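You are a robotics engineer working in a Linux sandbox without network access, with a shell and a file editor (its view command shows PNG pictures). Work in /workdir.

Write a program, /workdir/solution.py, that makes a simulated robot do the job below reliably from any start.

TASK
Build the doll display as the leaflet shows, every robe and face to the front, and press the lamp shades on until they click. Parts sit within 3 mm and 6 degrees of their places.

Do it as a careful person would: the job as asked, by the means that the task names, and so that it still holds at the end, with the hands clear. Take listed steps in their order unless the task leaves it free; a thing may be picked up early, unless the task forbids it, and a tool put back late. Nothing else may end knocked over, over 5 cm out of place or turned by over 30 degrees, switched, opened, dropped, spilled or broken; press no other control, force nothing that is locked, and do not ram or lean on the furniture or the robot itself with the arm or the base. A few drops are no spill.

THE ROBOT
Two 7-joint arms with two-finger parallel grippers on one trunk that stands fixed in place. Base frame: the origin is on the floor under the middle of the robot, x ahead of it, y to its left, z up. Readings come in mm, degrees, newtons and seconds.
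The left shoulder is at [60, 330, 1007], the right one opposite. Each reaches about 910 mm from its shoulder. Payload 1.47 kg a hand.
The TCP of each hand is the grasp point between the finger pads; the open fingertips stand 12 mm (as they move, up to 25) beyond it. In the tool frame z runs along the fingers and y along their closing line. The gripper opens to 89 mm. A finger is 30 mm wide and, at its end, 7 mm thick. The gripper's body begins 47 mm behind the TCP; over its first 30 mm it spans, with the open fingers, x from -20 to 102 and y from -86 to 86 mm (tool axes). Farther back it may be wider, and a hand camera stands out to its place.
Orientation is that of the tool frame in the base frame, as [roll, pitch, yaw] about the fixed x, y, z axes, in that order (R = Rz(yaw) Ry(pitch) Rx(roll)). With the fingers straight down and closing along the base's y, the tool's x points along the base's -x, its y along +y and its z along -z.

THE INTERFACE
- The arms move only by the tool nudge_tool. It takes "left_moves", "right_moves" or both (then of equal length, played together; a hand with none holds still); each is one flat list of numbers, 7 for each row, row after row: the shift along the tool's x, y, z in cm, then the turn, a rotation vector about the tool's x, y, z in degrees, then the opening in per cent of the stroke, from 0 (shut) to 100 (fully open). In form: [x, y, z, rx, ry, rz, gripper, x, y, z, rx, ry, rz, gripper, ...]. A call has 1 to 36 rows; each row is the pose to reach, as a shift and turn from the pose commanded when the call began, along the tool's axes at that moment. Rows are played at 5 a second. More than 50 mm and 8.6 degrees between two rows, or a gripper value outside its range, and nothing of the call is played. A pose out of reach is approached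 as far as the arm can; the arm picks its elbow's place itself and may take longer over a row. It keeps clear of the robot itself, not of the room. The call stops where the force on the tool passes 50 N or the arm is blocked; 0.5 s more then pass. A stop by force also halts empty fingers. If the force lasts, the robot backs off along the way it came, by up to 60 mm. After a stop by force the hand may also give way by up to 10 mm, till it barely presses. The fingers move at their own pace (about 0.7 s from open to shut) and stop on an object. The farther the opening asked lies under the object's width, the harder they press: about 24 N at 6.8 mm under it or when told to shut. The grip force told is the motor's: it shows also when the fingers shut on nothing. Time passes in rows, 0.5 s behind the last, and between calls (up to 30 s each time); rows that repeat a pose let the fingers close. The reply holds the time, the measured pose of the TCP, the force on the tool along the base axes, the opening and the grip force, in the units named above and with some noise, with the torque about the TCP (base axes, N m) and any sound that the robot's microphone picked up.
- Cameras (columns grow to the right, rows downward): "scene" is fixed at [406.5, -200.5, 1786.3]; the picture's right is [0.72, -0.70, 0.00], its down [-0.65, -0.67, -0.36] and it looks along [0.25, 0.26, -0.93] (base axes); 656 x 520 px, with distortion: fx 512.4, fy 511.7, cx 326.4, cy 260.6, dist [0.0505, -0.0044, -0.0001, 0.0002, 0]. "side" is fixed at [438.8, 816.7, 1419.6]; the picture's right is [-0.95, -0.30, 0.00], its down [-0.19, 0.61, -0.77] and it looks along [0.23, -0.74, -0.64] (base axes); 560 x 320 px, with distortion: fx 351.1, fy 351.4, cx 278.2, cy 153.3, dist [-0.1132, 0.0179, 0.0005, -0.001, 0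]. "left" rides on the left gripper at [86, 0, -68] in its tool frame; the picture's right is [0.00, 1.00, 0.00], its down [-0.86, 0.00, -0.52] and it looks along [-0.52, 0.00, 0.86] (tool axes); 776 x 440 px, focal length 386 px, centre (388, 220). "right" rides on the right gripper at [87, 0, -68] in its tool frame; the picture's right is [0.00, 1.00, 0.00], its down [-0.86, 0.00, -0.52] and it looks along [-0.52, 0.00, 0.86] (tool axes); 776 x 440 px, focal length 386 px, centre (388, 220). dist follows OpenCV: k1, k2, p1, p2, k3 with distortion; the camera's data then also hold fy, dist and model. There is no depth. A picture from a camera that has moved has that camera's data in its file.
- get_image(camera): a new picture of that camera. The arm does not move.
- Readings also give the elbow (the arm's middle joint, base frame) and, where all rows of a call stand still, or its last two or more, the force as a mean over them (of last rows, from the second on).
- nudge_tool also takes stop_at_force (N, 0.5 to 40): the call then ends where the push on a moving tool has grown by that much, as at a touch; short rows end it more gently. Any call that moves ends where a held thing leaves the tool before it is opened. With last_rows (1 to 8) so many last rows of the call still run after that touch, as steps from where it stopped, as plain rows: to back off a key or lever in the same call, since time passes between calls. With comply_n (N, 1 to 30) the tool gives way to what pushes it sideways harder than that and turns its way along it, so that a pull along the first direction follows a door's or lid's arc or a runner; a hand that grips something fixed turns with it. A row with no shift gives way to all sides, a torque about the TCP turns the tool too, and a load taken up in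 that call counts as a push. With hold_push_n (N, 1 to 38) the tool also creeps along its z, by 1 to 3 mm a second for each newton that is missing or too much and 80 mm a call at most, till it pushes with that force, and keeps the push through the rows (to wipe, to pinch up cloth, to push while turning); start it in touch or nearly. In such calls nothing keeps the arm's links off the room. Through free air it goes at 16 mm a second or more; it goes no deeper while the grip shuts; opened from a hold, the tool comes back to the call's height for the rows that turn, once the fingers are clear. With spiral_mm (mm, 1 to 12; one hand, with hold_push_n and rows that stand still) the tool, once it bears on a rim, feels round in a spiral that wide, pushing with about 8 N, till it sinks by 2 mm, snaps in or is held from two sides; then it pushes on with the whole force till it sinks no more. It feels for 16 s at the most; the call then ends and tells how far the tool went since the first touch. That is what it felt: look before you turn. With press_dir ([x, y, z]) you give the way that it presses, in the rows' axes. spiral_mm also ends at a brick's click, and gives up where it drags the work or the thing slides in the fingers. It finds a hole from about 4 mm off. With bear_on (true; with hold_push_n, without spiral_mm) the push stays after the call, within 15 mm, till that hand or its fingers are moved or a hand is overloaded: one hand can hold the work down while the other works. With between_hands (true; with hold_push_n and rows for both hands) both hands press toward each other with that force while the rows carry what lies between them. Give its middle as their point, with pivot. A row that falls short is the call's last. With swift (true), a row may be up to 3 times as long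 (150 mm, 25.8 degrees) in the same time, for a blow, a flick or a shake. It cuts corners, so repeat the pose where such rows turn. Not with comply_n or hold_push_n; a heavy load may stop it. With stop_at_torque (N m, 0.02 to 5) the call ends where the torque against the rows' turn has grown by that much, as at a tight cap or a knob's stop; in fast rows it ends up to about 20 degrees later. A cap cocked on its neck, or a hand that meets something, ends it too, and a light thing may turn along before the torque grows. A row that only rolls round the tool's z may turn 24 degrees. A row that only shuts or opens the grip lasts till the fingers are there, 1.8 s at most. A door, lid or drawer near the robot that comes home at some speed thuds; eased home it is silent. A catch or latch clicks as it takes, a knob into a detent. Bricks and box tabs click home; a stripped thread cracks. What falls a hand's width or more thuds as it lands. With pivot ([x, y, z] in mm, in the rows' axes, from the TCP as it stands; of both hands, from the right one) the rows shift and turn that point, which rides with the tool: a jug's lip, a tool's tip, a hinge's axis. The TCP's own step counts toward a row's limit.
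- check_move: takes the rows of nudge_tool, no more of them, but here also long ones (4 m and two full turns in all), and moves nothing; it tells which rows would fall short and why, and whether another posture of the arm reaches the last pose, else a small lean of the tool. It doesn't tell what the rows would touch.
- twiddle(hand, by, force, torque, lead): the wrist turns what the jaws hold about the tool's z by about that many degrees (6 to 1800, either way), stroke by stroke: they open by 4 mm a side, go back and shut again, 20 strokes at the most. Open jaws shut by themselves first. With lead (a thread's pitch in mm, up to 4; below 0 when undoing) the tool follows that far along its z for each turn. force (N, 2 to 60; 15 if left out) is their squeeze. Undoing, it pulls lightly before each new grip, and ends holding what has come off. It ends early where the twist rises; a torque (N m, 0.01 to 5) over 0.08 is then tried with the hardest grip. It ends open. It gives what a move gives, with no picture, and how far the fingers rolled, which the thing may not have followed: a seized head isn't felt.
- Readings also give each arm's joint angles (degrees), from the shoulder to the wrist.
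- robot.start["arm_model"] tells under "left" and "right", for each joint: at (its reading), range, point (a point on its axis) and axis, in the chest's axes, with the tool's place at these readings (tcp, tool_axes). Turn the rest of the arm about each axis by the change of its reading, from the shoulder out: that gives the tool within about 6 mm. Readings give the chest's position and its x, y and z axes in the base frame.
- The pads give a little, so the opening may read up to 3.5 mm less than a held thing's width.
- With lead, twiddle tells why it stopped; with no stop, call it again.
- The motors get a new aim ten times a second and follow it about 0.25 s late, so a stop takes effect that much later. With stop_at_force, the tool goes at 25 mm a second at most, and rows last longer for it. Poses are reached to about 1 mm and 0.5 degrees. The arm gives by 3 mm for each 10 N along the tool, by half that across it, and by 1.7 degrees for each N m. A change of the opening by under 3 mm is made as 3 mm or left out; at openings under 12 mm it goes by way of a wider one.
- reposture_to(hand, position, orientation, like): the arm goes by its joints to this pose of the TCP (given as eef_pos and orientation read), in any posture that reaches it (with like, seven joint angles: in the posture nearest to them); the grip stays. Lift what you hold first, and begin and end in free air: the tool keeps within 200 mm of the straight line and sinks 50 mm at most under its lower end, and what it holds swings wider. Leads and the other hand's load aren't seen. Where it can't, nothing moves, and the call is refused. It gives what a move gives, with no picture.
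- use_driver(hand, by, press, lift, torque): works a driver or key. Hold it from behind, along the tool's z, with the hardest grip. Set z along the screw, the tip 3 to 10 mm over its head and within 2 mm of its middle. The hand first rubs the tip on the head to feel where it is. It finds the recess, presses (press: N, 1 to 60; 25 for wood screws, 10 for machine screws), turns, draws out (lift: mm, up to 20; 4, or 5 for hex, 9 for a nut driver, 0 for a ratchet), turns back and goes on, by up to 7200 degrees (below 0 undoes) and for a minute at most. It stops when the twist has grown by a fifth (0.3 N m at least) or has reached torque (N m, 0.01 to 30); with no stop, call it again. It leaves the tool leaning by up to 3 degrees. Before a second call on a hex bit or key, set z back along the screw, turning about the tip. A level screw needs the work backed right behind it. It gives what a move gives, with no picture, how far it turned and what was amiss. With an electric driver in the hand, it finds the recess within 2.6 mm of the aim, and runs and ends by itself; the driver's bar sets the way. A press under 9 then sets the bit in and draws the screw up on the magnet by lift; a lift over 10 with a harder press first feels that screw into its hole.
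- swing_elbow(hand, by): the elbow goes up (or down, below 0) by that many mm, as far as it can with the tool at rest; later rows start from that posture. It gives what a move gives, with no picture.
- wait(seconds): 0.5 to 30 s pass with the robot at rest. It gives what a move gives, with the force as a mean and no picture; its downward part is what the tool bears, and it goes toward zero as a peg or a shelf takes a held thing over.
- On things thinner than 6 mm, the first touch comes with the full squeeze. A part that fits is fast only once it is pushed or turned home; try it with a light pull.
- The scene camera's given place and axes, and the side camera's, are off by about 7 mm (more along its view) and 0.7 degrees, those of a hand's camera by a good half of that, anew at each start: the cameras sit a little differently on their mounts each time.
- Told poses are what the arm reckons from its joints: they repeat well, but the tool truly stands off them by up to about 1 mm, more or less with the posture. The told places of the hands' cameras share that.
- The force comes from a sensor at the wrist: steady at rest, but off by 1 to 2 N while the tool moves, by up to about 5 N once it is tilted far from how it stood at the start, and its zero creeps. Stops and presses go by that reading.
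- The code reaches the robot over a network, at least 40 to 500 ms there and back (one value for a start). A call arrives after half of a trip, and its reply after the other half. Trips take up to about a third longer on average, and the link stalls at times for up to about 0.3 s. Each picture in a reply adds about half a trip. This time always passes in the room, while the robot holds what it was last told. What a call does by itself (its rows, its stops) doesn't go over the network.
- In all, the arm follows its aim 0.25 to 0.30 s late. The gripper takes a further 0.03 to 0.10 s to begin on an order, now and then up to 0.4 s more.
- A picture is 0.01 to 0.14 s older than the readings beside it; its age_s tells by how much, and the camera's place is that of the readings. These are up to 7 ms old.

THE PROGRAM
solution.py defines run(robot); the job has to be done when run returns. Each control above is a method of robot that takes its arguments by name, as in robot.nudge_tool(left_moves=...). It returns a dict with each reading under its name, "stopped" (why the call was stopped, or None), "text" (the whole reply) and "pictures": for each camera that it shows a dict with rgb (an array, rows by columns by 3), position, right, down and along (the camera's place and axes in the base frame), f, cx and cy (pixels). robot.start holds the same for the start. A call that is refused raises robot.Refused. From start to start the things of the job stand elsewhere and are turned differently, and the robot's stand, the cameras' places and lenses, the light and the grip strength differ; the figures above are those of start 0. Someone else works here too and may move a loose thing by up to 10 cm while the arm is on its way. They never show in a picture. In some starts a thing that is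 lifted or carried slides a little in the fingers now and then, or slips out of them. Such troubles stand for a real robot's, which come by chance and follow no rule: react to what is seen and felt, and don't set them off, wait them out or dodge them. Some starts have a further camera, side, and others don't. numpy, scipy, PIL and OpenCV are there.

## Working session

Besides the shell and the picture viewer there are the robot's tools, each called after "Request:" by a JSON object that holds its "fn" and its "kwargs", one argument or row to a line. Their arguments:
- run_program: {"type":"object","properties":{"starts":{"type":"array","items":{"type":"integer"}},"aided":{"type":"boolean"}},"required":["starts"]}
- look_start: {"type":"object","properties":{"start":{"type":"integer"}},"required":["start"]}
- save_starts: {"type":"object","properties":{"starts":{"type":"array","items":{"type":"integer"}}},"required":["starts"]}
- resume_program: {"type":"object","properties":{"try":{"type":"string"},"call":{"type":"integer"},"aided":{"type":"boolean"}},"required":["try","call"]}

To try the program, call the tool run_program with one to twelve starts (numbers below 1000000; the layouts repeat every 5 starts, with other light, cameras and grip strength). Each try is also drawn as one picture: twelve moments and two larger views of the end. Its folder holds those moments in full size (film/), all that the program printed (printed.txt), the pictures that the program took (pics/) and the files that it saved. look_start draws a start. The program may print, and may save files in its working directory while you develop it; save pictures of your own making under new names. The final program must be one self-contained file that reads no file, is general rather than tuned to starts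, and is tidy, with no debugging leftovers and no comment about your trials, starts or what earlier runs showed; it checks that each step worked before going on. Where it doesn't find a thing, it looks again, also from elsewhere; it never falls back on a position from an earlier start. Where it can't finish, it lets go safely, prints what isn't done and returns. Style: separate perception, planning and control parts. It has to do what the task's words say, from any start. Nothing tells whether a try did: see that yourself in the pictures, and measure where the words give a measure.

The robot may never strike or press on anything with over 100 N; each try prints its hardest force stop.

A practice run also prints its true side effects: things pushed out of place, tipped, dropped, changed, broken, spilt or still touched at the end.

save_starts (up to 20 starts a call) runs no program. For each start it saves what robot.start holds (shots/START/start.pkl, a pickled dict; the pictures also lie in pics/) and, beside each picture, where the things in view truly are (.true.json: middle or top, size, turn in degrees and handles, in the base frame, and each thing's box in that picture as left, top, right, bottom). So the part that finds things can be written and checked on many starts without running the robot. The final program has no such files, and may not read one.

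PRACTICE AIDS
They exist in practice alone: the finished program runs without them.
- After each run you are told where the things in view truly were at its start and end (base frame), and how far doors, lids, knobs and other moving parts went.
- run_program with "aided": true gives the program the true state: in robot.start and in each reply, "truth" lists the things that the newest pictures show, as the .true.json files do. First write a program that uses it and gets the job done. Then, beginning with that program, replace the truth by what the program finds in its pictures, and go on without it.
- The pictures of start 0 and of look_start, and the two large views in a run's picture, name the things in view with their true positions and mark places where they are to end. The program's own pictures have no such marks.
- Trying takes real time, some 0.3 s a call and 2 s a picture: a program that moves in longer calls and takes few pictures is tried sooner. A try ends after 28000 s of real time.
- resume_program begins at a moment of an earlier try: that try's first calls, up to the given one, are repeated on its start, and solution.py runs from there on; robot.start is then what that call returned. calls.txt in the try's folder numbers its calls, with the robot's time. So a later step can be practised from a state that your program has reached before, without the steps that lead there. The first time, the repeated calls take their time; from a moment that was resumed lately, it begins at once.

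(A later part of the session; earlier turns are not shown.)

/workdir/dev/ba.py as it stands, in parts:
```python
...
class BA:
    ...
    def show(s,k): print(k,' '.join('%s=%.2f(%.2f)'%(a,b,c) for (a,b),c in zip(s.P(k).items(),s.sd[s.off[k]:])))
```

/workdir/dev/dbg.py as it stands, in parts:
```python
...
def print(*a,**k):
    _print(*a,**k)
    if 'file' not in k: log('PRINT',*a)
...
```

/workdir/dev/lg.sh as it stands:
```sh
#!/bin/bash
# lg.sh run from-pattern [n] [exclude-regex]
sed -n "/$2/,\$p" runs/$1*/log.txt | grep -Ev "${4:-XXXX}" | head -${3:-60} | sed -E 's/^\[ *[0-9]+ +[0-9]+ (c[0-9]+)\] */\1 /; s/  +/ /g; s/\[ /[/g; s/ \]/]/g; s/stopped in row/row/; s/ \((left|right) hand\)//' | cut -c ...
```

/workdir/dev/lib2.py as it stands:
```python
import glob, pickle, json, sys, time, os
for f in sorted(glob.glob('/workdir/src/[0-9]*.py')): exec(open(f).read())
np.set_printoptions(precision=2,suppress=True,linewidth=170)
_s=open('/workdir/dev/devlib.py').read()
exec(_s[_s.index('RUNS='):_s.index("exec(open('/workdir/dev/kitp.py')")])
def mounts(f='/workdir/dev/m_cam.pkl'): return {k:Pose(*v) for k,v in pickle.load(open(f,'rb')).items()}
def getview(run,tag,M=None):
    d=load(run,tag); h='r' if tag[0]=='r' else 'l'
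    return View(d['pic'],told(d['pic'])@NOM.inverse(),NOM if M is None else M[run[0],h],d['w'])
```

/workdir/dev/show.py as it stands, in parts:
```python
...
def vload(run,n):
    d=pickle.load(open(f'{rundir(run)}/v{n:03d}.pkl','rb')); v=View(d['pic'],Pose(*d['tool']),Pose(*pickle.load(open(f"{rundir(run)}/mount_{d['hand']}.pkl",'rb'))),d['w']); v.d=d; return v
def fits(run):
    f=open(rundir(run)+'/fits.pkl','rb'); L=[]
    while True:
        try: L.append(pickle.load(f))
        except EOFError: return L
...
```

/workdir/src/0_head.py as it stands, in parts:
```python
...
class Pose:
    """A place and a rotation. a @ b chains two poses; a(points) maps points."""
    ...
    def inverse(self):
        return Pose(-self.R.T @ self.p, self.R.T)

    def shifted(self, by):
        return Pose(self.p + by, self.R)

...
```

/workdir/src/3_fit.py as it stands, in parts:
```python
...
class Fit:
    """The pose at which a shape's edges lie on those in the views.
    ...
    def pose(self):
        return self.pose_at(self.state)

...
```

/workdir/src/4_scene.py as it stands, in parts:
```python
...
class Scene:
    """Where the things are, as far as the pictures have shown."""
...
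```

```bash
cd /workdir && dev/lg.sh 015 "===== hatted" 130 
```

```text
c176 ===== hatted head
c176 plan hatted head right (-3,45) (2,45) blue body [753.1 90.7 831.] 2.5 grip [-6.5 0. 46.2] [180. -45. 0.]
c179 look 37 r [686.8 -243.2 846.9] (-3,45) w34.4 ag63
c179 fit hatted head [37] OK 0.85/97 d [0.6 0.1 -0.5] [0. 0. -1.9] at [694.3 -242.8 747.9] [0. 0. -4.5] TRUE d[-0.3 -0.2] foot 748 yaw -4 tilt 0
c182 look 38 r [687.7 -242.2 794.6] (-4,45) w34.4 ag77
c182 fit hatted head [37, 38] OK 0.80/227 d [0. -0.1 -0.7] [0. 0.1 -0.2] at [694.3 -242.9 747.7] [0. 0.1 -4.7] TRUE d[-0.3 -0.1] foot 748 yaw -4 tilt 0
c186 fingers 0 w25.2 [688. -242.5 794.6] F [0. -0.3 -0.3]
c188 look 39 r [688.4 -242.9 817.1] (-4,45) w25.2 ag72
c188 fit hatted head held [39] OK 0.90/137 d [-0.3 -0.1 -0.2] [0.2 0.9 0.5] at [694.4 -243.4 770.7] [0.2 0.9 -4.2] TRUE d[0.1 0.6] foot 771 yaw -4 tilt 0
c191 look 40 r [706.2 88.8 900.] (2,46) w25.2 ag98
c191 fit hatted head held [40] OK 0.87/132 d [-0.2 -0. -0.2] [0. 0.2 0.1] at [712.9 89.2 853.5] [0.4 -0.1 2.7] TRUE d[0.1 0.1] foot 853 yaw 3 tilt 1
c191 fit blue body [40] OK 0.92/164 d [0.5 0.6 -0.2] [-0. 0. 0.4] at [753.6 91.3 799.8] [-0. 0. 2.6] TRUE d[0.4 -0.3] foot 800 yaw 3 tilt 0
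c194 look 41 r [746.9 90.4 904.7] (2,46) w25.2 ag81
c194 fit hatted head held [41] OK 0.84/130 d [0.4 -0. 1.2] [-0.1 -0.3 0.2] at [753.7 90.3 859.3] [-0.1 0. 2.7] TRUE d[-0.7 0.6] foot 859 yaw 3 tilt 1
c194 fit blue body [40, 41] OK 0.89/136 d [-0.2 -0.1 -0.1] [-0. -0. -0.5] at [753.5 91.2 799.9] [-0. -0. 2.2] TRUE d[0.5 -0.2] foot 800 yaw 3 tilt 0
c194 insert hatted head goal [746.6 91.1 876.4]
c199 nudge r 22 {'stop_at_force': 7} [747.1 91.4 877.3] F [-0.1 -0.6 0.7] w25.2 row 22: FORCE; the commanded pose now lies on the row's line, as far along as the tool got
c199 inserted, tool-goal [0.5 0.3 0.9] F [-0.1 -0.6 0.7]
c200 fingers 35 w35.5 [747.1 91.4 877.3] F [0.1 0. 0.2]
c202 look 42 r [747.2 91.4 929.6] (2,46) w35.5 ag78
c202 fit hatted head [42] OK 0.94/109 d [-0.4 -0.1 -0.1] [-0.3 0.5 -0.8] at [753.5 91.3 831.8] [-0.2 0.6 1.4] TRUE d[0.2 0.6] foot 831 yaw 2 tilt 0
c202 PLACED hatted head seated True turn -1.0
c202 ===== crowned head
c202 plan crowned head right (12,45) (3,45) purple body [757.3 7.4 831.] 2.5 grip [-6.5 0. 46.2] [180. -45. 0.]
c205 look 43 r [685. -188.7 836.9] (12,45) w35.5 ag59
c205 fit crowned head [43] OK 0.82/106 d [0.2 -0.2 -0.3] [-0. 0. 2.] at [691.3 -187.3 748.1] [-0. 0. 14.2] TRUE d[-0.3 0.3] foot 748 yaw 14 tilt 0
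c208 look 44 r [685.5 -189. 795.] (14,45) w35.5 ag70
c208 fit crowned head [43, 44] OK 0.61/183 d [0.3 0.5 -1.4] [-0. 0. 0.1] at [691.6 -186.8 747.] [-0. 0. 14.3] TRUE d[-0.6 -0.3] foot 748 yaw 14 tilt 0
c212 fingers 0 w25.2 [684.5 -187.6 795.2] F [-0.7 1.7 0.8]
c214 look 45 r [684.9 -188.2 818.] (15,45) w25.2 ag64
c214 fit crowned head held [45] OK 0.89/132 d [-0.6 -1.1 -0.5] [-3.9 0.6 -0.] at [691.4 -188.6 770.7] [-4. 0.6 14.3] TRUE d[-0.2 -0.2] foot 770 yaw 14 tilt 4
c217 look 46 r [711.1 6.9 899.1] (3,45) w25.2 ag87
c217 fit crowned head held [46] OK 0.73/118 d [-1.1 1.8 -0.] [2.1 1.2 -0.1] at [716.4 10.4 851.8] [2.2 1.4 2.4] TRUE d[0.9 -1.4] foot 853 yaw 2 tilt 0
c217 fit purple body [46] OK 0.91/167 d [-0.2 0.5 -0.] [-0. 0. -0.1] at [757.1 7.9 800.] [-0. 0. 2.3] TRUE d[-0.2 -0.9] foot 800 yaw 3 tilt 0
c220 look 47 r [750.7 5.6 907.] (3,47) w25.2 ag94
c220 fit crowned head held [47] OK 0.66/117 d [-3.8 -0.3 -0.1] [-0.2 4.4 0.1] at [753.5 7. 859.7] [-0.2 4.4 2.3] TRUE d[2.6 -0.1] foot 860 yaw 2 tilt 3
c220 fit purple body [46, 47] OK 0.90/116 d [-0.1 -0.1 -0.4] [-0. 0. -0.5] at [757.1 7.8 799.6] [-0. 0. 1.8] TRUE d[-0.1 -0.8] foot 800 yaw 3 tilt 0
c220 insert crowned head goal [750.7 6.1 878.]
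c225 nudge r 23 {'stop_at_force': 7} [750.5 5.6 892.5] F [0.1 -0.3 0.3] w25.2 row 10: FORCE; the commanded pose now lies on the row's line, as far along as the tool got
c226 inserted, tool-goal [-0.1 -1.1 21.9] F [0.6 -0.4 -0.3]
c229 look 48 r [710.2 5.8 907.1] (3,51) w25.2 ag86
c229 fit crowned head held [48] OK 0.75/123 d [2.8 1.2 -0.] [1.3 -3.3 -0.1] at [719.3 8.9 860.1] [1.5 -3.1 2.1] TRUE d[1. -1.2] foot 860 yaw 2 tilt 6
c229 fit purple body [48] OK 0.93/139 d [0.3 -0.5 -0.] [-0. 0. 0.2] at [757.4 7.3 800.] [-0. 0. 2.] TRUE d[-0.4 -0.3] foot 800 yaw 3 tilt 0
c232 look 49 r [751.1 5.7 906.7] (3,48) w25.2 ag95
c232 fit crowned head held [49] OK 0.73/130 d [-4.6 -1.6 0.1] [-1.6 5.4 0.1] at [753. 5.8 859.3] [-1.7 5.5 2.4] TRUE d[3.6 -0.6] foot 860 yaw 2 tilt 4
c232 fit purple body [48, 49] OK 0.86/117 d [-0.2 -0. -0.1] [-0. 0. -0.1] at [757.2 7.2 799.9] [-0. 0. 2.] TRUE d[-0.2 -0.2] foot 800 yaw 3 tilt 0
c232 insert crowned head goal [750.8 5.5 878.]
c237 nudge r 22 {'stop_at_force': 7} [751.2 6.1 892.3] F [-0.5 -0.4 0.6] w25.2 row 10: FORCE; the commanded pose now lies on the row's line, as far along as the tool got
c238 inserted, tool-goal [0. 0.2 21.8] F [0.2 -0.2 -0.4]
c241 look 50 r [711. 5.3 906.7] (3,53) w25.2 ag85
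c241 fit crowned head held [50] OK 0.71/118 d [4.2 1.9 0.3] [2.1 -4.9 -0.2] at [721.3 8.8 860.] [1.9 -4.6 2.6] TRUE d[0.6 -1.9] foot 860 yaw 2 tilt 8
c241 fit purple body [50] OK 0.92/122 d [0.5 0.1 -0.1] [-0. 0. -0.1] at [757.7 7.4 799.9] [-0. 0. 1.9] TRUE d[0.3 0.6] foot 800 yaw 3 tilt 0
c244 look 51 r [751.6 4.6 906.4] (2,49) w25.2 ag95
c244 fit crowned head held [51] OK 0.68/115 d [-1.9 0.4 -0.1] [0.6 2.2 0.] at [756.6 6.6 858.9] [0.5 1.9 1.9] TRUE d[1.6 -1.5] foot 859 yaw 2 tilt 5
c244 fit purple body [50, 51] OK 0.77/125 d [0. -0.2 -0.2] [-0. -0. -1.1] at [757.7 7.2 799.8] [-0. -0. 0.8] TRUE d[0.3 0.8] foot 800 yaw 3 tilt 0
c244 insert crowned head goal [752.4 5.5 878.3]
c249 nudge r 23 {'stop_at_force': 7} [752.9 5.8 892.9] F [-0.1 -0.6 0.9] w25.2 row 10: FORCE; the commanded pose now lies on the row's line, as far along as the tool got
c250 inserted, tool-goal [0. 0.4 22.1] F [0.2 -0.2 -0.5]
c253 look 52 r [711. 2.8 906.8] (2,51) w25.2 ag93
c253 fit crowned head held [52] OK 0.80/124 d [3.7 -3.3 0.7] [-4. -4. 0.] at [721.1 1. 860.1] [-4.2 -3.9 2.] TRUE d[-0.4 0.2] foot 859 yaw 2 tilt 6
c253 fit purple body [52] OK 0.90/134 d [0. 0.1 -0.1] [-0. 0. 1.1] at [757.7 7.3 799.9] [-0. 0. 1.9] TRUE d[0.3 0.7] foot 800 yaw 3 tilt 0
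c256 look 53 r [750.7 6.2 906.9] (3,47) w25.2 ag91
c256 fit crowned head held [53] OK 0.68/122 d [-4.7 1.6 0.1] [2.1 5.4 0.3] at [753. 9.6 859.8] [2.3 5.2 2.5] TRUE d[2.7 -0.7] foot 860 yaw 2 tilt 1
c256 fit purple body [52, 53] OK 0.73/103 d [-0.3 -0.1 -0.2] [-0. 0. -0.2] at [757.4 7.2 799.8] [-0. 0. 1.7] TRUE d[0.6 0.8] foot 800 yaw 3 tilt 0
c256 insert crowned head goal [750.7 6.8 877.8]
c261 nudge r 23 {'stop_at_force': 7} [750.3 7.3 892.3] F [-0.1 -0.5 1.] w25.2 row 11: FORCE; the commanded pose now lies on the row's line, as far along as the tool got
c262 inserted, tool-goal [-0.9 -0.1 22.1] F [0.3 -0.2 -0.5]
c265 look 54 r [711.4 5.4 906.1] (2,52) w25.2 ag89
c265 fit crowned head held [54] OK 0.82/126 d [5. -1.8 0.6] [-2.3 -5.7 0.] at [723. 5.2 859.9] [-2.3 -5.7 1.8] TRUE d[-0.5 -0.1] foot 859 yaw 2 tilt 7
c265 fit purple body [54] OK 0.91/121 d [0.5 0.2 -0.2] [-0. 0. -0.] at [757.9 7.4 799.8] [-0. 0. 1.7] TRUE d[0.1 0.6] foot 800 yaw 3 tilt 0
c268 look 55 r [750.4 6.4 906.9] (3,47) w25.2 ag92
c268 fit crowned head held [55] OK 0.67/114 d [-3.5 2.9 -0.1] [3.5 3.9 0.2] at [753.9 10.8 859.7] [3.5 3.8 2.5] TRUE d[1.4 -1.4] foot 860 yaw 2 tilt 1
c268 fit purple body [54, 55] OK 0.80/110 d [-0.3 -0. -0.5] [-0. 0. 0.1] at [757.6 7.4 799.5] [-0. 0. 1.8] TRUE d[0.4 0.6] foot 800 yaw 3 tilt 0
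c268 insert crowned head goal [749.7 5.7 878.]
c273 nudge r 22 {'stop_at_force': 7} [750. 6.4 892.5] F [-0.1 -0.3 1.] w25.2 row 10: FORCE; the commanded pose now lies on the row's line, as far along as the tool got
c274 inserted, tool-goal [-0.1 0.5 22.] F [0.2 -0.2 -0.2]
c277 look 56 r [711.1 4. 907.] (2,50) w25.2 ag94
c277 fit crowned head held [56] OK 0.82/127 d [2.9 -3.2 0.3] [-3.9 -3.1 0.1] at [720.6 2.2 860.3] [-4.2 -2.9 1.9] TRUE d[-0.2 0.1] foot 859 yaw 2 tilt 5
c277 fit purple body [56] OK 0.89/133 d [0.2 0.1 0.1] [-0. 0. -0.1] at [757.9 7.5 800.1] [-0. 0. 1.7] TRUE d[0.1 0.5] foot 800 yaw 3 tilt 0
c280 look 57 r [751. 5.9 906.4] (3,47) w25.2 ag90
c280 fit crowned head held [57] OK 0.69/119 d [-4.4 1.5 0.3] [2. 5. 0.2] at [753.5 9.2 859.5] [2.4 5.1 2.5] TRUE d[2.2 -0.3] foot 860 yaw 2 tilt 1
c280 fit purple body [56, 57] OK 0.82/112 d [-0.1 0.1 -0.3] [-0. -0. 0.5] at [757.7 7.5 799.7] [-0. -0. 2.1] TRUE d[0.3 0.5] foot 800 yaw 3 tilt 0
c280 insert crowned head goal [751. 4.7 877.5]
c285 nudge r 22 {'stop_at_force': 7} [751. 4.2 892.5] F [-0.1 -0.3 0.9] w25.2 row 10: FORCE; the commanded pose now lies on the row's line, as far along as the tool got
c286 inserted, tool-goal [-0.1 0.3 22.6] F [0.1 -0.6 -0.4]
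c289 look 58 r [711. 5. 906.2] (3,52) w25.2 ag88
c289 fit crowned head held [58] OK 0.82/128 d [4.1 -1.3 0.3] [-1.7 -4.4 0.] at [721.7 5.2 860.] [-1.8 -4.2 2.4] TRUE d[0.1 0.1] foot 859 yaw 2 tilt 5
c289 fit purple body [58] OK 0.91/122 d [-0.2 -0.1 -0.1] [-0. 0. -0.4] at [757.5 7.4 799.9] [-0. 0. 1.8] TRUE d[-0.5 0.6] foot 800 yaw 3 tilt 0
c292 look 59 r [750.5 7.3 906.6] (3,48) w25.2 ag92
c292 fit crowned head held [59] OK 0.71/120 d [-1.5 1.4 -0.2] [1.7 1.6 0.1] at [756.2 10. 859.6] [1.4 1.7 2.5] TRUE d[1. -0.4] foot 860 yaw 2 tilt 1
c292 fit purple body [58, 59] OK 0.81/127 d [-0. 0.1 -0.4] [0. -0. 0.4] at [757.5 7.5 799.6] [0. -0. 2.2] TRUE d[-0.5 0.5] foot 800 yaw 3 tilt 0
c292 insert crowned head goal [752.5 5.9 877.9]
c297 nudge r 22 {'stop_at_force': 7} [752.1 5.9 892.8] F [-0.2 -0.4 1.1] w25.2 row 10: FORCE; the commanded pose now lies on the row's line, as far along as the tool got
c298 inserted, tool-goal [-0.3 -0.4 23.1] F [-0.1 -0.3 -0.3]
c301 look 60 r [710.2 5.2 906.3] (3,49) w25.2 ag90
c301 fit crowned head held [60] OK 0.84/133 d [1.2 -1.3 0.2] [-1.5 -1.2 -0.1] at [718.5 5.3 859.5] [-1.8 -1.1 2.3] TRUE d[0. -0.1] foot 859 yaw 2 tilt 3
c301 fit purple body [60] OK 0.91/141 d [0.1 -0.1 0.2] [-0. 0. -0.4] at [757.6 7.4 800.2] [-0. 0. 1.8] TRUE d[0.4 0.6] foot 800 yaw 3 tilt 0
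c304 look 61 r [750.4 5.6 906.] (3,48) w25.2 ag91
c304 fit crowned head held [61] OK 0.72/125 d [-2.1 2.8 -0.1] [3.3 2.4 0.2] at [755.6 10.1 859.] [3.5 2.4 2.4] TRUE d[1.3 -0.6] foot 860 yaw 2 tilt 1
c304 fit purple body [60, 61] OK 0.85/128 d [-0.1 0. -0.2] [-0. 0. 0.1] at [757.5 7.4 799.8] [-0. 0. 1.9] TRUE d[0.5 0.6] foot 800 yaw 3 tilt 0
c304 insert crowned head goal [751.3 7.6 877.9]
c309 nudge r 22 {'stop_at_force': 7} [751.7 8. 892.5] F [-0.3 -0.4 1.1] w25.2 row 10: FORCE; the commanded pose now lies on the row's line, as far along as the tool got
c310 inserted, tool-goal [0.3 0.4 22.7] F [0.4 -0.4 -0.1]
c313 look 62 r [709.4 4.1 905.8] (2,50) w25.2 ag94
c313 fit crowned head held [62] OK 0.80/130 d [1.9 -3.2 0.3] [-3.8 -1.9 -0.] at [718.2 2.5 859.2] [-3.8 -1.5 2.] TRUE d[0.5 -0.1] foot 859 yaw 2 tilt 4
c313 fit purple body [62] OK 0.92/141 d [-0.1 0.1 0.2] [-0. 0. -0.4] at [757.3 7.6 800.2] [-0. 0. 1.5] TRUE d[0.6 0.4] foot 800 yaw 3 tilt 0
c316 look 63 r [750.9 6.7 906.6] (3,49) w25.2 ag90
c316 fit crowned head held [63] OK 0.70/124 d [-4.2 1.4 0.1] [1.8 4.9 0.4] at [754.4 9.5 859.9] [1.7 4.5 2.9] TRUE d[2.6 -0.9] foot 860 yaw 2 tilt 2
c316 fit purple body [62, 63] OK 0.86/134 d [0. 0.1 -0.2] [-0. -0. 0.4] at [757.4 7.6 799.8] [-0. -0. 1.9] TRUE d[0.6 0.4] foot 800 yaw 3 tilt 0
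c316 insert crowned head goal [749. 8. 877.3]
c321 nudge r 23 {'stop_at_force': 7} [748.5 8. 891.9] F [-0.3 -0.4 0.9] w25.2 row 11: FORCE; the commanded pose now lies on the row's line, as far along as the tool got
c322 inserted, tool-goal [-0.4 0.3 22.6] F [0.1 -0.3 -0.2]
c325 look 64 r [710.4 5.9 906.3] (3,53) w25.2 ag89
c325 fit crowned head held [64] OK 0.78/127 d [4.2 -1.3 0.4] [-1.7 -4.8 -0.2] at [721.4 6.2 860.3] [-1.6 -4.2 2.1] TRUE d[0.5 0.2] foot 859 yaw 2 tilt 5
c325 fit purple body [64] OK 0.92/122 d [0.5 0.4 -0.1] [-0. 0. -0.4] at [757.9 8. 799.9] [-0. 0. 1.5] TRUE d[0.1 -0.] foot 800 yaw 3 tilt 0
c328 look 65 r [750.5 6.2 906.2] (3,49) w25.2 ag90
c328 fit crowned head held [65] OK 0.64/114 d [-2.9 1.8 -0.2] [2.2 3.2 0.3] at [755.5 9.5 859.4] [2.2 2.8 2.6] TRUE d[1.2 0.4] foot 860 yaw 2 tilt 2
c328 fit purple body [64, 65] OK 0.81/125 d [-0.1 -0.1 -0.4] [-0. 0. -0.4] at [757.8 8. 799.6] [-0. 0. 1.1] TRUE d[0.2 0.] foot 800 yaw 3 tilt 0
c328 insert crowned head goal [748.2 6.4 877.6]
c333 nudge r 23 {'stop_at_force': 7} [748.4 6.4 892.2] F [0.1 0.2 0.9] w25.2 row 10: FORCE; the commanded pose now lies on the row's line, as far along as the tool got
c334 inserted, tool-goal [-0.5 -0. 22.] F [0.3 -0.1 -0.1]
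c337 look 66 r [710.1 6.3 906.6] (2,52) w25.2 ag91
c337 fit crowned head held [66] OK 0.73/119 d [2.8 -1.8 0.3] [-2.1 -3.2 -0.1] at [720.3 6.1 860.3] [-2.1 -3.2 1.8] TRUE d[0.1 0.] foot 860 yaw 2 tilt 5
c337 fit purple body [66] OK 0.90/122 d [-0.5 -0.2 -0.2] [-0. 0. 0.6] at [757.3 7.7 799.8] [-0. 0. 1.7] TRUE d[0.7 0.2] foot 800 yaw 3 tilt 0
c340 look 67 r [750.4 6. 905.2] (2,49) w25.2 ag91
c340 fit crowned head held [67] OK 0.67/119 d [-3.1 1.4 -0.1] [1.7 3.5 0.3] at [754.9 8.8 858.4] [1.6 3.5 2.4] TRUE d[1.6 -0.1] foot 859 yaw 2 tilt 1
c340 fit purple body [66, 67] OK 0.78/120 d [0.1 0.1 -0.6] [-0. -0. 0.3] at [757.4 7.8 799.4] [-0. -0. 2.] TRUE d[0.6 0.2] foot 800 yaw 3 tilt 0
c340 insert crowned head goal [749. 4.4 877.5]
c345 nudge r 22 {'stop_at_force': 7} [749.7 4.4 892.3] F [0. 0. 0.8] w25.2 row 10: FORCE; the commanded pose now lies on the row's line, as far along as the tool got
c346 inserted, tool-goal [0.1 0.1 22.7] F [0.2 -0.1 -0.3]
```

```bash
cd /workdir && cat src/3_fit.py
```

```text
# ------------------------------------------------------------------------------------------------ perception

# Each paint's looks beside the table's grey: (red - green) and (blue - green) over brightness, and log brightness.
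SWATCHES = [('grey', 0, 0, 0), ('grey', 0, 0, -0.35), ('black', 0.05, -0.02, -0.8), ('black', 0.1, -0.08, -1.4),
            ('white', 0.03, -0.01, 0.4), ('white', 0.07, -0.07, 0.15), ('red', 0.68, 0.02, 0), ('red', 0.62, 0, -0.7),
            ('red', 0.42, 0, 0.25), ('pink', 0.38, 0.11, 0.2), ('pink', 0.33, 0.1, -0.25), ('wood', 0.24, -0.22, 0.05),
            ('wood', 0.28, -0.24, -0.55), ('gold', 0.28, -0.44, -0.3), ('gold', 0.2, -0.45, 0.25), ('yellow', 0.21, -0.64, 0.1),
            ('blue', -0.15, 0.45, -0.5), ('purple', 0.25, 0.52, -0.3), ('green', -0.42, -0.3, -0.5)]
PAINTS = sorted({paint for paint, *_ in SWATCHES})
UNSEEN, EXPLAINED = len(PAINTS), len(PAINTS) + 1


def in_workspace(points):
    """Whether points lie over the part of the table that the arms can work on."""
    return np.all((points[..., :2] > (485, -560)) & (points[..., :2] < (930, 660)), axis=-1)


class View:
    """A hand camera's picture. The camera's axes are x right, y down and z along; the fingers ride in front of it."""

    def __init__(self, picture, tool, mount, width):
        self.picture, self.tool, self.width = picture, tool, width
        self.rgb = np.asarray(picture['rgb'], np.float32)
        self.f, self.centre = picture['f'], np.array([picture['cx'], picture['cy']]) - 0.5
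        self.size = np.array(self.rgb.shape[1::-1])
        self.camera, self.riders = tool @ mount, [(fingers_shape(round(width, 1)), tool)]

    def remounted(self, mount):
        return View(self.picture, self.tool, mount, self.width)

    def shows(self, point, border=0):
        return (point - self.camera.p) @ self.camera.R[:, 2] > 20 and self.contains(self.project(point), border)

    def project(self, points):
        local = (points - self.camera.p) @ self.camera.R
        return self.centre + self.f * local[..., :2] / np.maximum(local[..., 2:], 1.)

    def at_height(self, pixels, z):
        flat = (pixels - self.centre) / self.f
        rays = np.c_[flat, np.ones(len(flat))] @ self.camera.R.T
        return self.camera.p + rays * ((z - self.camera.p[2]) / np.minimum(rays[:, 2], -1e-3))[:, None]

    def contains(self, pixels, border=3):
        return np.all((pixels > border) & (pixels < self.size - 1 - border), axis=-1)

    def sample(self, pixels):
        grid = pixels.astype(np.float32)
        return cv2.remap(self.rgb, grid[..., 0], grid[..., 1], cv2.INTER_LINEAR, borderMode=cv2.BORDER_REPLICATE)

    def cover(self, shape, pose, grow=2):
        """The pixels that a shape covers."""
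        mask = np.zeros(self.rgb.shape[:2], np.uint8)
        for solid in shape.solids:
            outline = cv2.convexHull(self.project(pose(solid.points)).clip(-9999, 9999).astype(np.int32))
            cv2.fillConvexPoly(mask, outline, 1)
        return cv2.dilate(mask, np.ones((2 * grow + 1,) * 2, np.uint8)) > 0

    @cached_property
    def paints(self):
        """Each pixel's paint, judged against the grey of the table. The wooden floor counts as grey."""
        pixels = np.mgrid[4:self.size[0]:8, 4:self.size[1]:8].reshape(2, -1).T
        colours = self.rgb[pixels[:, 1], pixels[:, 0]]
        plain = (np.ptp(colours, axis=1) < 0.25 * colours.max(1)) & (colours.max(1) > 90)
        table = plain & in_workspace(self.at_height(pixels, TABLE))
        grey = np.median(colours[table], axis=0) if table.sum() > 30 else np.full(3, 140.)
        relative = (cv2.blur(self.rgb, (3, 3)) + 2) / grey.astype(np.float32)
        red, green, blue = cv2.split(relative)
        bright = np.maximum(np.maximum(red, green), blue)
        warm, cool, level = (red - green) / bright, (blue - green) / bright, np.log(bright)
        nearest = np.argmin([(warm - w) ** 2 + (cool - c) ** 2 + 0.1 * (level - l) ** 2 for _, w, c, l in SWATCHES], axis=0)
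        paints = np.array([PAINTS.index(paint) for paint, *_ in SWATCHES], np.uint8)[nearest]
        wood = np.argwhere(paints == PAINTS.index('wood'))
        paints[tuple(wood[~in_workspace(self.at_height(wood[:, ::-1], TABLE))].T)] = PAINTS.index('grey')
        for shape, pose in self.riders:
            paints[self.cover(shape, pose)] = UNSEEN
        return paints

    def unexplained(self, bodies):
        """The paints without those that the given shapes account for."""
        paints = self.paints.copy()
        for shape, pose in bodies:
            paints[self.cover(shape, pose) & np.isin(paints, shape.spots[2])] = EXPLAINED
        return paints


def likeness(shape, places, turns, views, images):
    """For each pose, how well the paints in the views agree with the shape's (0 to 1), and how much of it they show."""
    points, normals, paints = shape.spots
    credit = np.tile(0.5 * np.isin(np.arange(EXPLAINED + 1), paints), (len(points), 1))
    credit[np.arange(len(points)), paints] = 1
    points, normals = points @ turns.transpose(0, 2, 1) + places[:, None], normals @ turns.transpose(0, 2, 1)
    total = seen = shown = 0
    for view, image in zip(views, images):
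        facing = np.maximum(np.einsum('hnc,hc->hn', normals, unit(view.camera.p - points[:, 0])), 0)
        pixels = view.project(points)
        inside = view.contains(pixels, 0)
        u, v = np.moveaxis(np.rint(pixels * inside[..., None]).astype(int), -1, 0)
        found = image[v, u]
        weight = facing * inside * (found != UNSEEN) / facing.sum(1, keepdims=True)
        total = total + np.sum(weight * credit[np.arange(len(paints)), found], axis=1)
        seen, shown = seen + weight.sum(1), np.maximum(shown, weight.sum(1))
    return total / np.maximum(seen, 0.6), shown


def spread(pixels, spacing):
    """Even samples along a polyline, as (segment, share of it); those at its sharp corners are left out."""
    steps = np.diff(pixels, axis=0)
    lengths = np.linalg.norm(steps, axis=1)
    ends = np.r_[0, np.cumsum(lengths)]
    at = np.arange(spacing / 2, min(ends[-1], 6000), spacing)
    segment, before, after = (np.clip(np.searchsorted(ends, at + d) - 1, 0, len(steps) - 1) for d in (0, -1.5, 1.5))
    smooth = np.sum(unit(steps[before]) * unit(steps[after]), axis=1) > 0.6
    return segment[smooth], ((at - ends[segment]) / np.maximum(lengths[segment], 1e-9))[smooth]


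class Outline:
    """The edges of a shape that a view should show: points on the shape, outward normals in the picture, tones."""

    def __init__(self, shape, pose, view, blockers=(), spacing=3.):
        rows, first, eye = [np.zeros((0, 9))], 0, view.camera.p
        everywhere = pose(shape.points)
        for index, piece in enumerate(shape.solids + shape.marks):
            start, first = first, first + len(piece.points)
            points = everywhere[start:first]
            if piece.tone is None or ((points - eye) @ view.camera.R[:, 2]).min() < 10:
                continue
            pixels = view.project(points)
            if isinstance(piece, Solid):
                order = cv2.convexHull(pixels.astype(np.float32), clockwise=True, returnPoints=False)[:, 0]
                order, facing = np.r_[order, order[0]], np.ones(len(points), bool)
            else:
                order = np.arange(len(points))
                facing = np.sum(piece.normals @ pose.R.T * unit(eye - points), axis=1) > 0.25
                if not facing.any():
                    continue
            segment, share = spread(pixels[order], spacing)
            a, b = order[segment], order[segment + 1]
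            way = unit(pixels[b] - pixels[a])
            rows.append(np.c_[start + a, start + b, share, -way[:, 1], way[:, 0], np.full(len(a), index),
                              np.tile(piece.tone, (len(a), 1))][facing[a]])
        rows = np.concatenate(rows)
        a, b, share = rows[:, 0].astype(int), rows[:, 1].astype(int), rows[:, 2:3]
        points = shape.points[a] * (1 - share) + shape.points[b] * share
        world = pose(points)
        seen = view.contains(view.project(world))
        seen[seen] &= ~shape.hides(pose, eye, world[seen], -0.8, rows[seen, 5].astype(int))
        for other, other_pose in list(blockers) + [rider for rider in view.riders if rider[0] is not shape]:
            seen[seen] &= ~other.hides(other_pose, eye, world[seen], 0.8)
        self.view, self.points, self.rows = view, points[seen], rows[seen]
        self.normals, self.tones = rows[seen, 3:5], rows[seen, 6:]

    def across(self, pose):
        """Where the points fall, in pixels along their normals."""
        return np.sum(self.view.project(pose(self.points)) * self.normals, axis=1)

    def edge_strength(self, pose, reach):
        """How strong an edge of the right tone lies at each half pixel along each normal."""
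        offsets = np.arange(-reach, reach + 0.01, 0.5)
        lines = self.view.project(pose(self.points))[:, None] + offsets[:, None] * self.normals[:, None]
        sideways = self.normals[:, None, ::-1] * [1, -1]
        colours = sum(self.view.sample(lines + k * sideways) for k in (-1, 0, 1)) / 3
        inward = -2 * gaussian_filter1d(colours, 1.2, axis=1, order=1)
        size = np.linalg.norm(inward, axis=2)
        toned = np.einsum('nsc,nc->ns', inward, self.tones)
        return np.where(self.tones.any(1)[:, None], np.clip(2.5 * toned, 0, size), size)


def nearest_edges(strength, reach, width):
    """Offset (px) and strength of the most telling edge on each search line."""
    offsets = np.arange(-reach, reach + 0.01, 0.5)
    before, here, after = strength[:, :-2], strength[:, 1:-1], strength[:, 2:]
    merit = np.where((here > before) & (here >= after), here / (here + 12) * np.exp(-(offsets[1:-1] / width) ** 2 / 2), 0)
    best = merit.argmax(1)[:, None]
    before, here, after = (np.take_along_axis(v, best, 1)[:, 0] for v in (before, here, after))
    shift = np.clip(0.25 * (before - after) / np.minimum(before - 2 * here + after, -1e-6), -0.25, 0.25)
    return offsets[best[:, 0] + 1] + shift, np.where(merit.max(1) > 0, here, 0)


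class Fit:
    """The pose at which a shape's edges lie on those in the views.

    slack is how far the guess may be off, along and about the given axes, with turns about a point of the shape.
    score is the share of the edge samples that were met, count their number.
    """

    def __init__(self, shape, guess, views, slack, blockers=(), axes=np.eye(3), pivot=None):
        self.guess, self.slack, self.axes, self.blockers = guess, np.array(slack, float), axes, blockers
        self.sights = [(shape, view) for view in views]
        self.pivot = guess(shape.centre if pivot is None else pivot)
        self.state = np.zeros(len(slack))
        for breadth in (1., 0.25):
            self.search(breadth)
        for width in (2., 1.2, 0.7):
            self.refine(width)

    @property
    def pose(self):
        return self.pose_at(self.state)

    def pose_at(self, state):
        move = state * self.slack
        return self.guess.turned(self.axes @ move[3:6], self.pivot).shifted(self.axes @ move[:3])

    def sighted_at(self, state):
        """The pose to be drawn in each view."""
        return [self.pose_at(state)] * len(self.sights)

    def linearise(self, spacing):
        """The outlines with their poses, and how their samples move with the state."""
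        steps = np.r_[np.zeros((1, len(self.state))), 1e-3 * np.eye(len(self.state))]
        outlines, slopes = [], [np.zeros((0, len(self.state)))]
        for (shape, view), poses in zip(self.sights, zip(*(self.sighted_at(self.state + step) for step in steps))):
            outline = Outline(shape, poses[0], view, self.blockers, spacing * max(1., shape.radius / 70))
            if len(outline.points):
                places = np.array([outline.across(pose) for pose in poses])
                outlines.append((outline, poses[0]))
                slopes.append(1e3 * (places[1:] - places[0]).T)
        return outlines, np.concatenate(slopes)

    def search(self, breadth):
        """A random search over the slack that narrows in on the best overlap with strong edges."""
        outlines, slopes = self.linearise(4.5)
        if not outlines:
            return
        extent = breadth * np.percentile(np.linalg.norm(slopes, axis=1), 90)
        reach = int(np.clip(1.5 * extent + 3, 4, 90))
        strength = np.concatenate([outline.edge_strength(pose, reach) for outline, pose in outlines])
        strength = (strength / (strength + 12)).astype(np.float32)
        strength[:, [0, -1]] = 0
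        random, lines = np.random.default_rng(0), np.arange(len(strength))
        tries, scatter = np.zeros((1, 6)), 0.7 * breadth
        for count in (1500, 600, 600, 600):
            tries = np.r_[tries, random.choice(tries, count) + scatter * random.normal(size=(count, 6))]
            blur = max(1., 0.25 * extent * scatter / breadth)
            table = gaussian_filter1d(maximum_filter1d(strength, 2 * int(blur) + 1, axis=1), blur, axis=1)
            columns = np.clip(np.rint(2 * (tries @ slopes.T + reach)), 0, 4 * reach).astype(int)
            merit = table[lines, columns].mean(1) - 0.004 * np.sum((tries + self.state) ** 2, axis=1)
            tries, scatter = tries[np.argsort(-merit)[:20]], 0.35 * scatter
        self.state = self.state + tries[0]

    def refine(self, width):
        """A robust least-squares step onto the edges within about width pixels."""
        self.outlines, slopes = self.linearise(3.)
        self.score = self.count = 0
        if not self.outlines:
            return
        strength = np.concatenate([outline.edge_strength(pose, 6) for outline, pose in self.outlines])
        offsets, strength = nearest_edges(strength, 6, 1.5 * width)
        step = np.zeros(len(self.state))
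        for _ in range(5):
            weights = strength ** 2 / (strength ** 2 + 100) / (1 + ((offsets - slopes @ step) / width) ** 2) ** 2
            normal = slopes.T @ (weights[:, None] * slopes) + np.eye(len(step))
            step = np.linalg.solve(normal, slopes.T @ (weights * offsets) - self.state)
        self.state = self.state + step
        met = (np.abs(offsets - slopes @ step) < 1.) & (strength > 4)
        self.score, self.count = met.mean(), int(met.sum())
        self.spread = self.slack * np.sqrt(np.diag(np.linalg.inv(normal)))


class MountFit(Fit):
    """A camera's mount, refined on its own fingers and on a thing that it saw from several places."""

    def __init__(self, hand_view, shape, guess, views):
        self.guess, self.pivot, self.axes, self.blockers = guess, guess.p, np.eye(3), ()
        self.slack, self.state = np.array([4, 4, 4, 0.1, 0.1, 1, 2, 2, 2, 0.5, 0.5, 0.5]), np.zeros(12)
        self.sights = [(hand_view.riders[0][0], hand_view)] * 3 + [(shape, view) for view in views]
        for width in (3., 2., 2., 1.2, 0.7, 0.7):
            self.refine(width)
        self.mount = hand_view.camera @ self.error(self.state)

    def error(self, state):
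        move = (state * self.slack)[6:]
        return Pose(move[:3], rotation('xyz', *move[3:]))

    def sighted_at(self, state):
        back, poses = self.error(state).inverse(), [Pose()] * 3 + [self.pose_at(state)] * (len(self.sights) - 3)
        return [view.camera @ back @ view.camera.inverse() @ pose for (_, view), pose in zip(self.sights, poses)]


def fingers_view(views):
    """A view in the tool frame in which the background of several pictures is washed out, and the mount that fits it."""
    picture = dict(views[0].picture, rgb=np.percentile([view.rgb for view in views], 75, axis=0))
    view = View(picture, Pose(), views[0].tool.inverse() @ views[0].camera, views[0].width)
    for slack in (7, 2):
        seen = Fit(view.riders[0][0], Pose(), [view], [slack] * 3 + [0.5] * 3, pivot=view.camera.p).pose
        view = view.remounted(seen.inverse() @ view.camera)
    return view


def best_spin(shape, pose, views, blockers):
    """The pose turned about its own axis so that the shape's edges agree best with the views."""
    def merit(turned):
        outlines = [Outline(shape, turned, view, blockers, 2.) for view in views]
        strength = np.concatenate([[]] + [o.edge_strength(turned, 2)[:, 2:-2].max(1) for o in outlines if len(o.points)])
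        return np.sum(strength / (strength + 15) - 0.4)
    best = max((pose @ Pose.upright((0, 0, 0), spin) for spin in range(0, 360, 8)), key=merit)
    return best if merit(best) > merit(pose) + 4 else pose


def propose(shape, views, known, level, lying, count=3):
    """Likely poses of a shape, best first, from the paints that the known shapes leave unexplained.

    Its lowest point is sought near the given level: either upright, or lying in any way.
    """
    random, images = np.random.default_rng(0), [view.unexplained(known) for view in views]
    main = np.bincount(shape.spots[2]).argmax()
    seeds = np.concatenate([view.at_height(2. * np.argwhere(image[::2, ::2] == main)[:, ::-1],
                                           level + (12 if lying else shape.centre[2]))
                            for view, image in zip(views, images)])
    seeds = seeds[in_workspace(seeds)]
    if not len(seeds):
        return []
    cells = np.unique(np.rint(seeds[:, :2] / 4), axis=0) * 4
    # A try is x and y of the middle, height of the lowest point, heading, lean and spin.
    tries = np.c_[random.choice(cells, 2500), np.full(2500, level), random.uniform(0, 360, (2500, 3)) * [1, 0.5 * lying, lying]]
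    scatter = np.array([0.4 * shape.radius] * 2 + [12 * lying, 40, 25 * lying, 60 * lying])
    corners = shape.points[ConvexHull(shape.points).vertices][::1 + len(shape.points) // 300] - shape.centre
    for _ in range(6):
        turns = rotation('ZYZ', *tries[:, 3:].T)
        places = np.c_[tries[:, :2], np.maximum(tries[:, 2], level) - (turns[:, 2] @ corners.T).min(1)] - turns @ shape.centre
        merit = likeness(shape, places, turns, views, images)[0] * in_workspace(tries)
        order, leaders = np.argsort(-merit), []
        while len(order) and len(leaders) < count + 2:
            near = np.linalg.norm(tries[order, :2] - tries[order[0], :2], axis=1) < min(shape.radius, 30)
            leaders.append(order[near][:6])
            order = order[~near]
        best = [(merit[group[0]], Pose(places[group[0]], turns[group[0]])) for group in leaders]
        tries = tries[np.concatenate(leaders)]
        tries = np.r_[tries, random.choice(tries, 700) + scatter * random.normal(size=(700, 6))]
        scatter = 0.55 * scatter
    return [pose for merit, pose in best[:count] if merit > 0.35]
```

```bash
cd /workdir && cat dev/show.py | head -60; OMP_NUM_THREADS=1 python3 dev/show.py 015 45,46,47,53 5 2
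```

```text
# show.py run n[,n..] [scale] [cols]: views with the fits made on them ; n:name crops to that thing
exec(open('/workdir/dev/lib2.py').read())
def rundir(r): return sorted(glob.glob(f'/workdir/runs/{r}*'))[0]
def vload(run,n):
    d=pickle.load(open(f'{rundir(run)}/v{n:03d}.pkl','rb')); v=View(d['pic'],Pose(*d['tool']),Pose(*pickle.load(open(f"{rundir(run)}/mount_{d['hand']}.pkl",'rb'))),d['w']); v.d=d; return v
def fits(run):
    f=open(rundir(run)+'/fits.pkl','rb'); L=[]
    while True:
        try: L.append(pickle.load(f))
        except EOFError: return L
def scene_of(v):
    sc=Scene()
    for t in sc.things.values(): t.local=None; t.base=None
    for n,(p,R,b) in v.d['state'].items(): sc.things[n].put(Pose(p,R),None)
    return sc
if __name__=='__main__':
    run=sys.argv[1]; F=fits(run); ims=[]; scale=float(sys.argv[3]) if len(sys.argv)>3 else 1; size=None
    for a in sys.argv[2].split(','):
        n,_,name=a.partition(':'); n=int(n); v=vload(run,n); sc=scene_of(v); it={}
        for nm,ns,p,R,s in F:
            if n in ns and name in nm and (nm not in it or ns[-1]==n): it[nm]=(Outline(sc.things[nm].shape,Pose(p,R),v,sc.bodies(sc.things[nm])),Pose(p,R))
        im=draw(v,list(it.values()),4 if name else scale,15 if name else None); size=size or (name and 500)
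        cv2.putText(im,a,(5,25),0,.8,(0,255,255),2); ims.append(im)
    mont(ims,int(sys.argv[4]) if len(sys.argv)>4 else 2,size=size or None)
```

View /tmp/a.png

```text
read_image /tmp/a.png failed: ret.returncode=1, ret.stderr=b'convert: the picture is 7760x4400 pixels; each side may be at most 4096\n'
```

```bash
cd /workdir && OMP_NUM_THREADS=1 python3 dev/show.py 015 45:crowned,46:crowned,47:crowned,53:crowned,48:crowned,55:crowned 1 3
```

```text
(no output)
```

View /tmp/a.png

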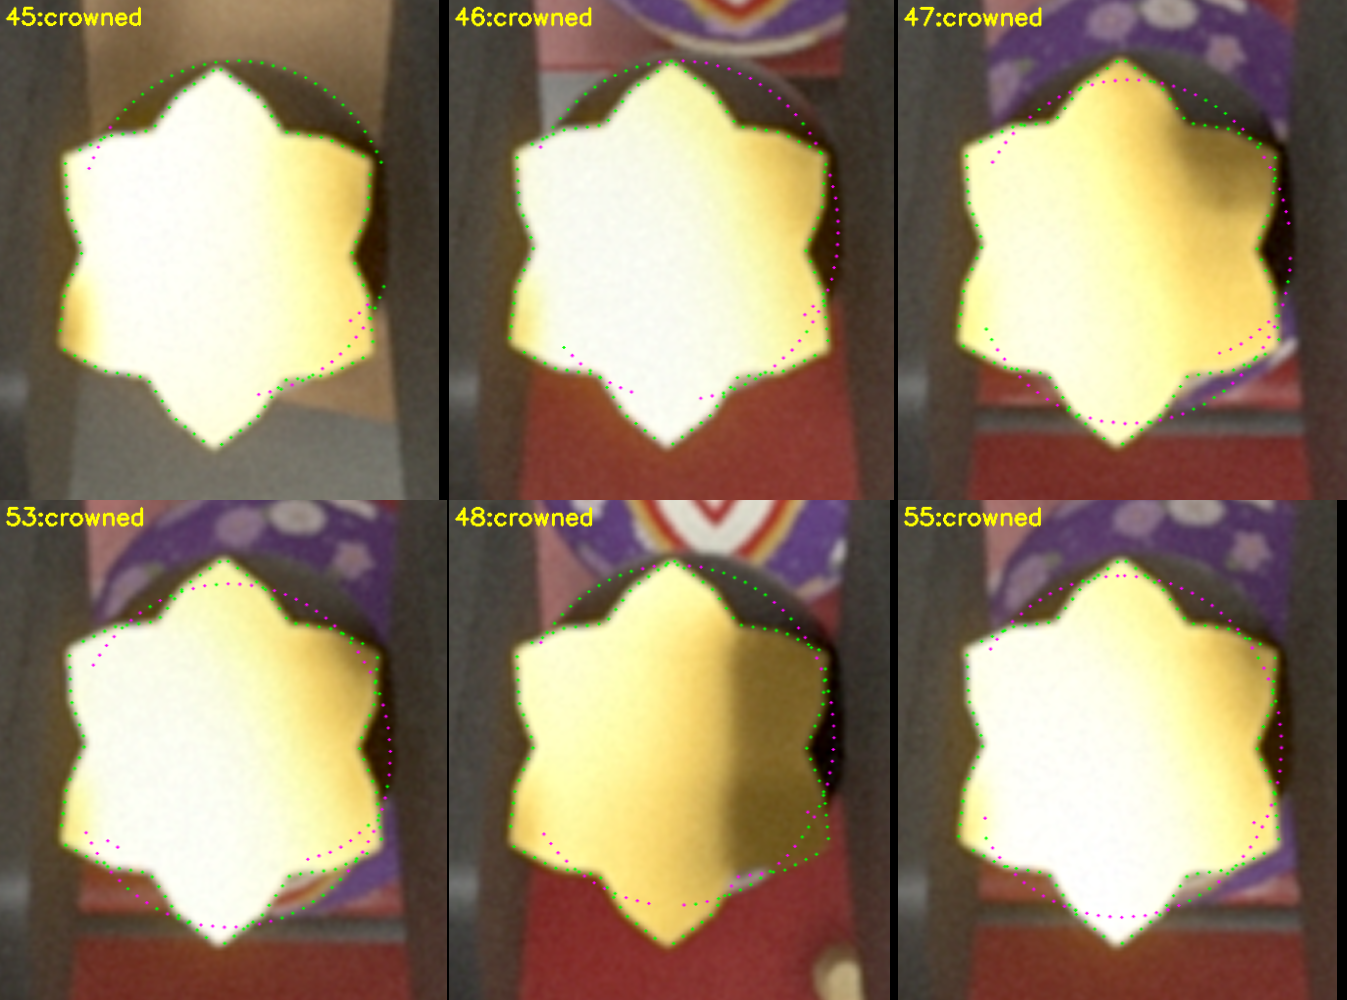

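```bash
cd /workdir && sed -n 208,214p runs/015_start1/calls.txt | cut -c1-260; cat > dev/h1.py <<'E'
src=open('/workdir/dev/show.py').read().split("if __name__")[0]; exec(src)
run=sys.argv[1]; name=sys.argv[2]; ns=[int(a) for a in sys.argv[3].split(',')]
F=fits(run); sc=Scene(); th=sc.things[name]
v0=vload(run,ns[0]); p,R=[(p,R) for nm,n,p,R,s in F if nm==name and n==[ns[0]]][-1]
local=v0.tool.inverse()@Pose(p,R)
for n in ns:
    v=vload(run,n); pose=v.tool@local
    height=pose.inverse()(v.tool.p+8*v.tool.R[:,2])[2]; lean=4 if th.shape.radius<45 else 1
    a=Fit(th.shape,pose,[v],[2.5,1,2.5,lean,1.5*lean,lean],(),v.tool.R,(0,0,height))
    b=Fit(th.shape,pose,[v],[.02]*6,(),v.tool.R,(0,0,height))
    sh=pose.shifted(v.tool.R@[.5,0,0])
    c=Fit(th.shape,sh,[v],[.02]*6,(),v.tool.R,(0,0,height))
    print(n,'loose %.2f fixed %.2f shifted %.2f'%(a.score,b.score,c.score),(a.pose.p-pose.p).round(1),(b.pose.p-pose.p).round(1))
E
OMP_NUM_THREADS=1 python3 dev/h1.py 015 "crowned head" 45,46,47,48,49,50,51,53,55,57,59,61,65,67; OMP_NUM_THREADS=1 python3 dev/h1.py 015 "hatted head" 39,40,41
```

```text
208 302.0 s get_image
209 303.2 s nudge_tool
210 304.3 s nudge_tool
211 305.4 s nudge_tool
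212 306.9 s nudge_tool
213 308.8 s nudge_tool
214 309.0 s get_image
45 loose 0.90 fixed 0.90 shifted 0.60 [-0. -0. -0.] [-0.  0. -0.]
46 loose 0.73 fixed 0.82 shifted 0.55 [-1.1  1.8 -0. ] [-0. -0.  0.]
47 loose 0.83 fixed 0.84 shifted 0.54 [-0.  -0.2  0.1] [-0.  0.  0.]
48 loose 0.86 fixed 0.84 shifted 0.64 [-0.  -0.2  0. ] [ 0. -0.  0.]
49 loose 0.84 fixed 0.85 shifted 0.59 [0.4 0.  0. ] [ 0. -0.  0.]
50 loose 0.86 fixed 0.84 shifted 0.74 [-0.1 -0.2  0.1] [ 0. -0.  0.]
51 loose 0.89 fixed 0.86 shifted 0.69 [ 0.4  0.1 -0.1] [ 0. -0. -0.]
53 loose 0.69 fixed 0.82 shifted 0.83 [-4.9  1.2 -0. ] [ 0. -0. -0.]
55 loose 0.68 fixed 0.76 shifted 0.80 [-3.9  2.8 -0. ] [ 0. -0. -0.]
57 loose 0.73 fixed 0.51 shifted 0.80 [-1.2  1.1  0.2] [ 0. -0. -0.]
59 loose 0.72 fixed 0.39 shifted 0.58 [-2.9  1.9 -0.1] [ 0. -0. -0.]
61 loose 0.68 fixed 0.40 shifted 0.40 [-2.8  1.8 -0.1] [ 0. -0. -0.]
65 loose 0.66 fixed 0.32 shifted 0.36 [-4.1  1.9 -0.1] [ 0. -0.  0.]
67 loose 0.68 fixed 0.33 shifted 0.38 [-4.5  2.  -0. ] [ 0. -0. -0.]
39 loose 0.89 fixed 0.89 shifted 0.60 [-0. -0.  0.] [ 0. -0. -0.]
40 loose 0.87 fixed 0.86 shifted 0.57 [-0.2 -0.  -0.2] [-0. -0.  0.]
41 loose 0.84 fixed 0.79 shifted 0.60 [ 0.2 -0.1  1. ] [-0. -0.  0.]
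```

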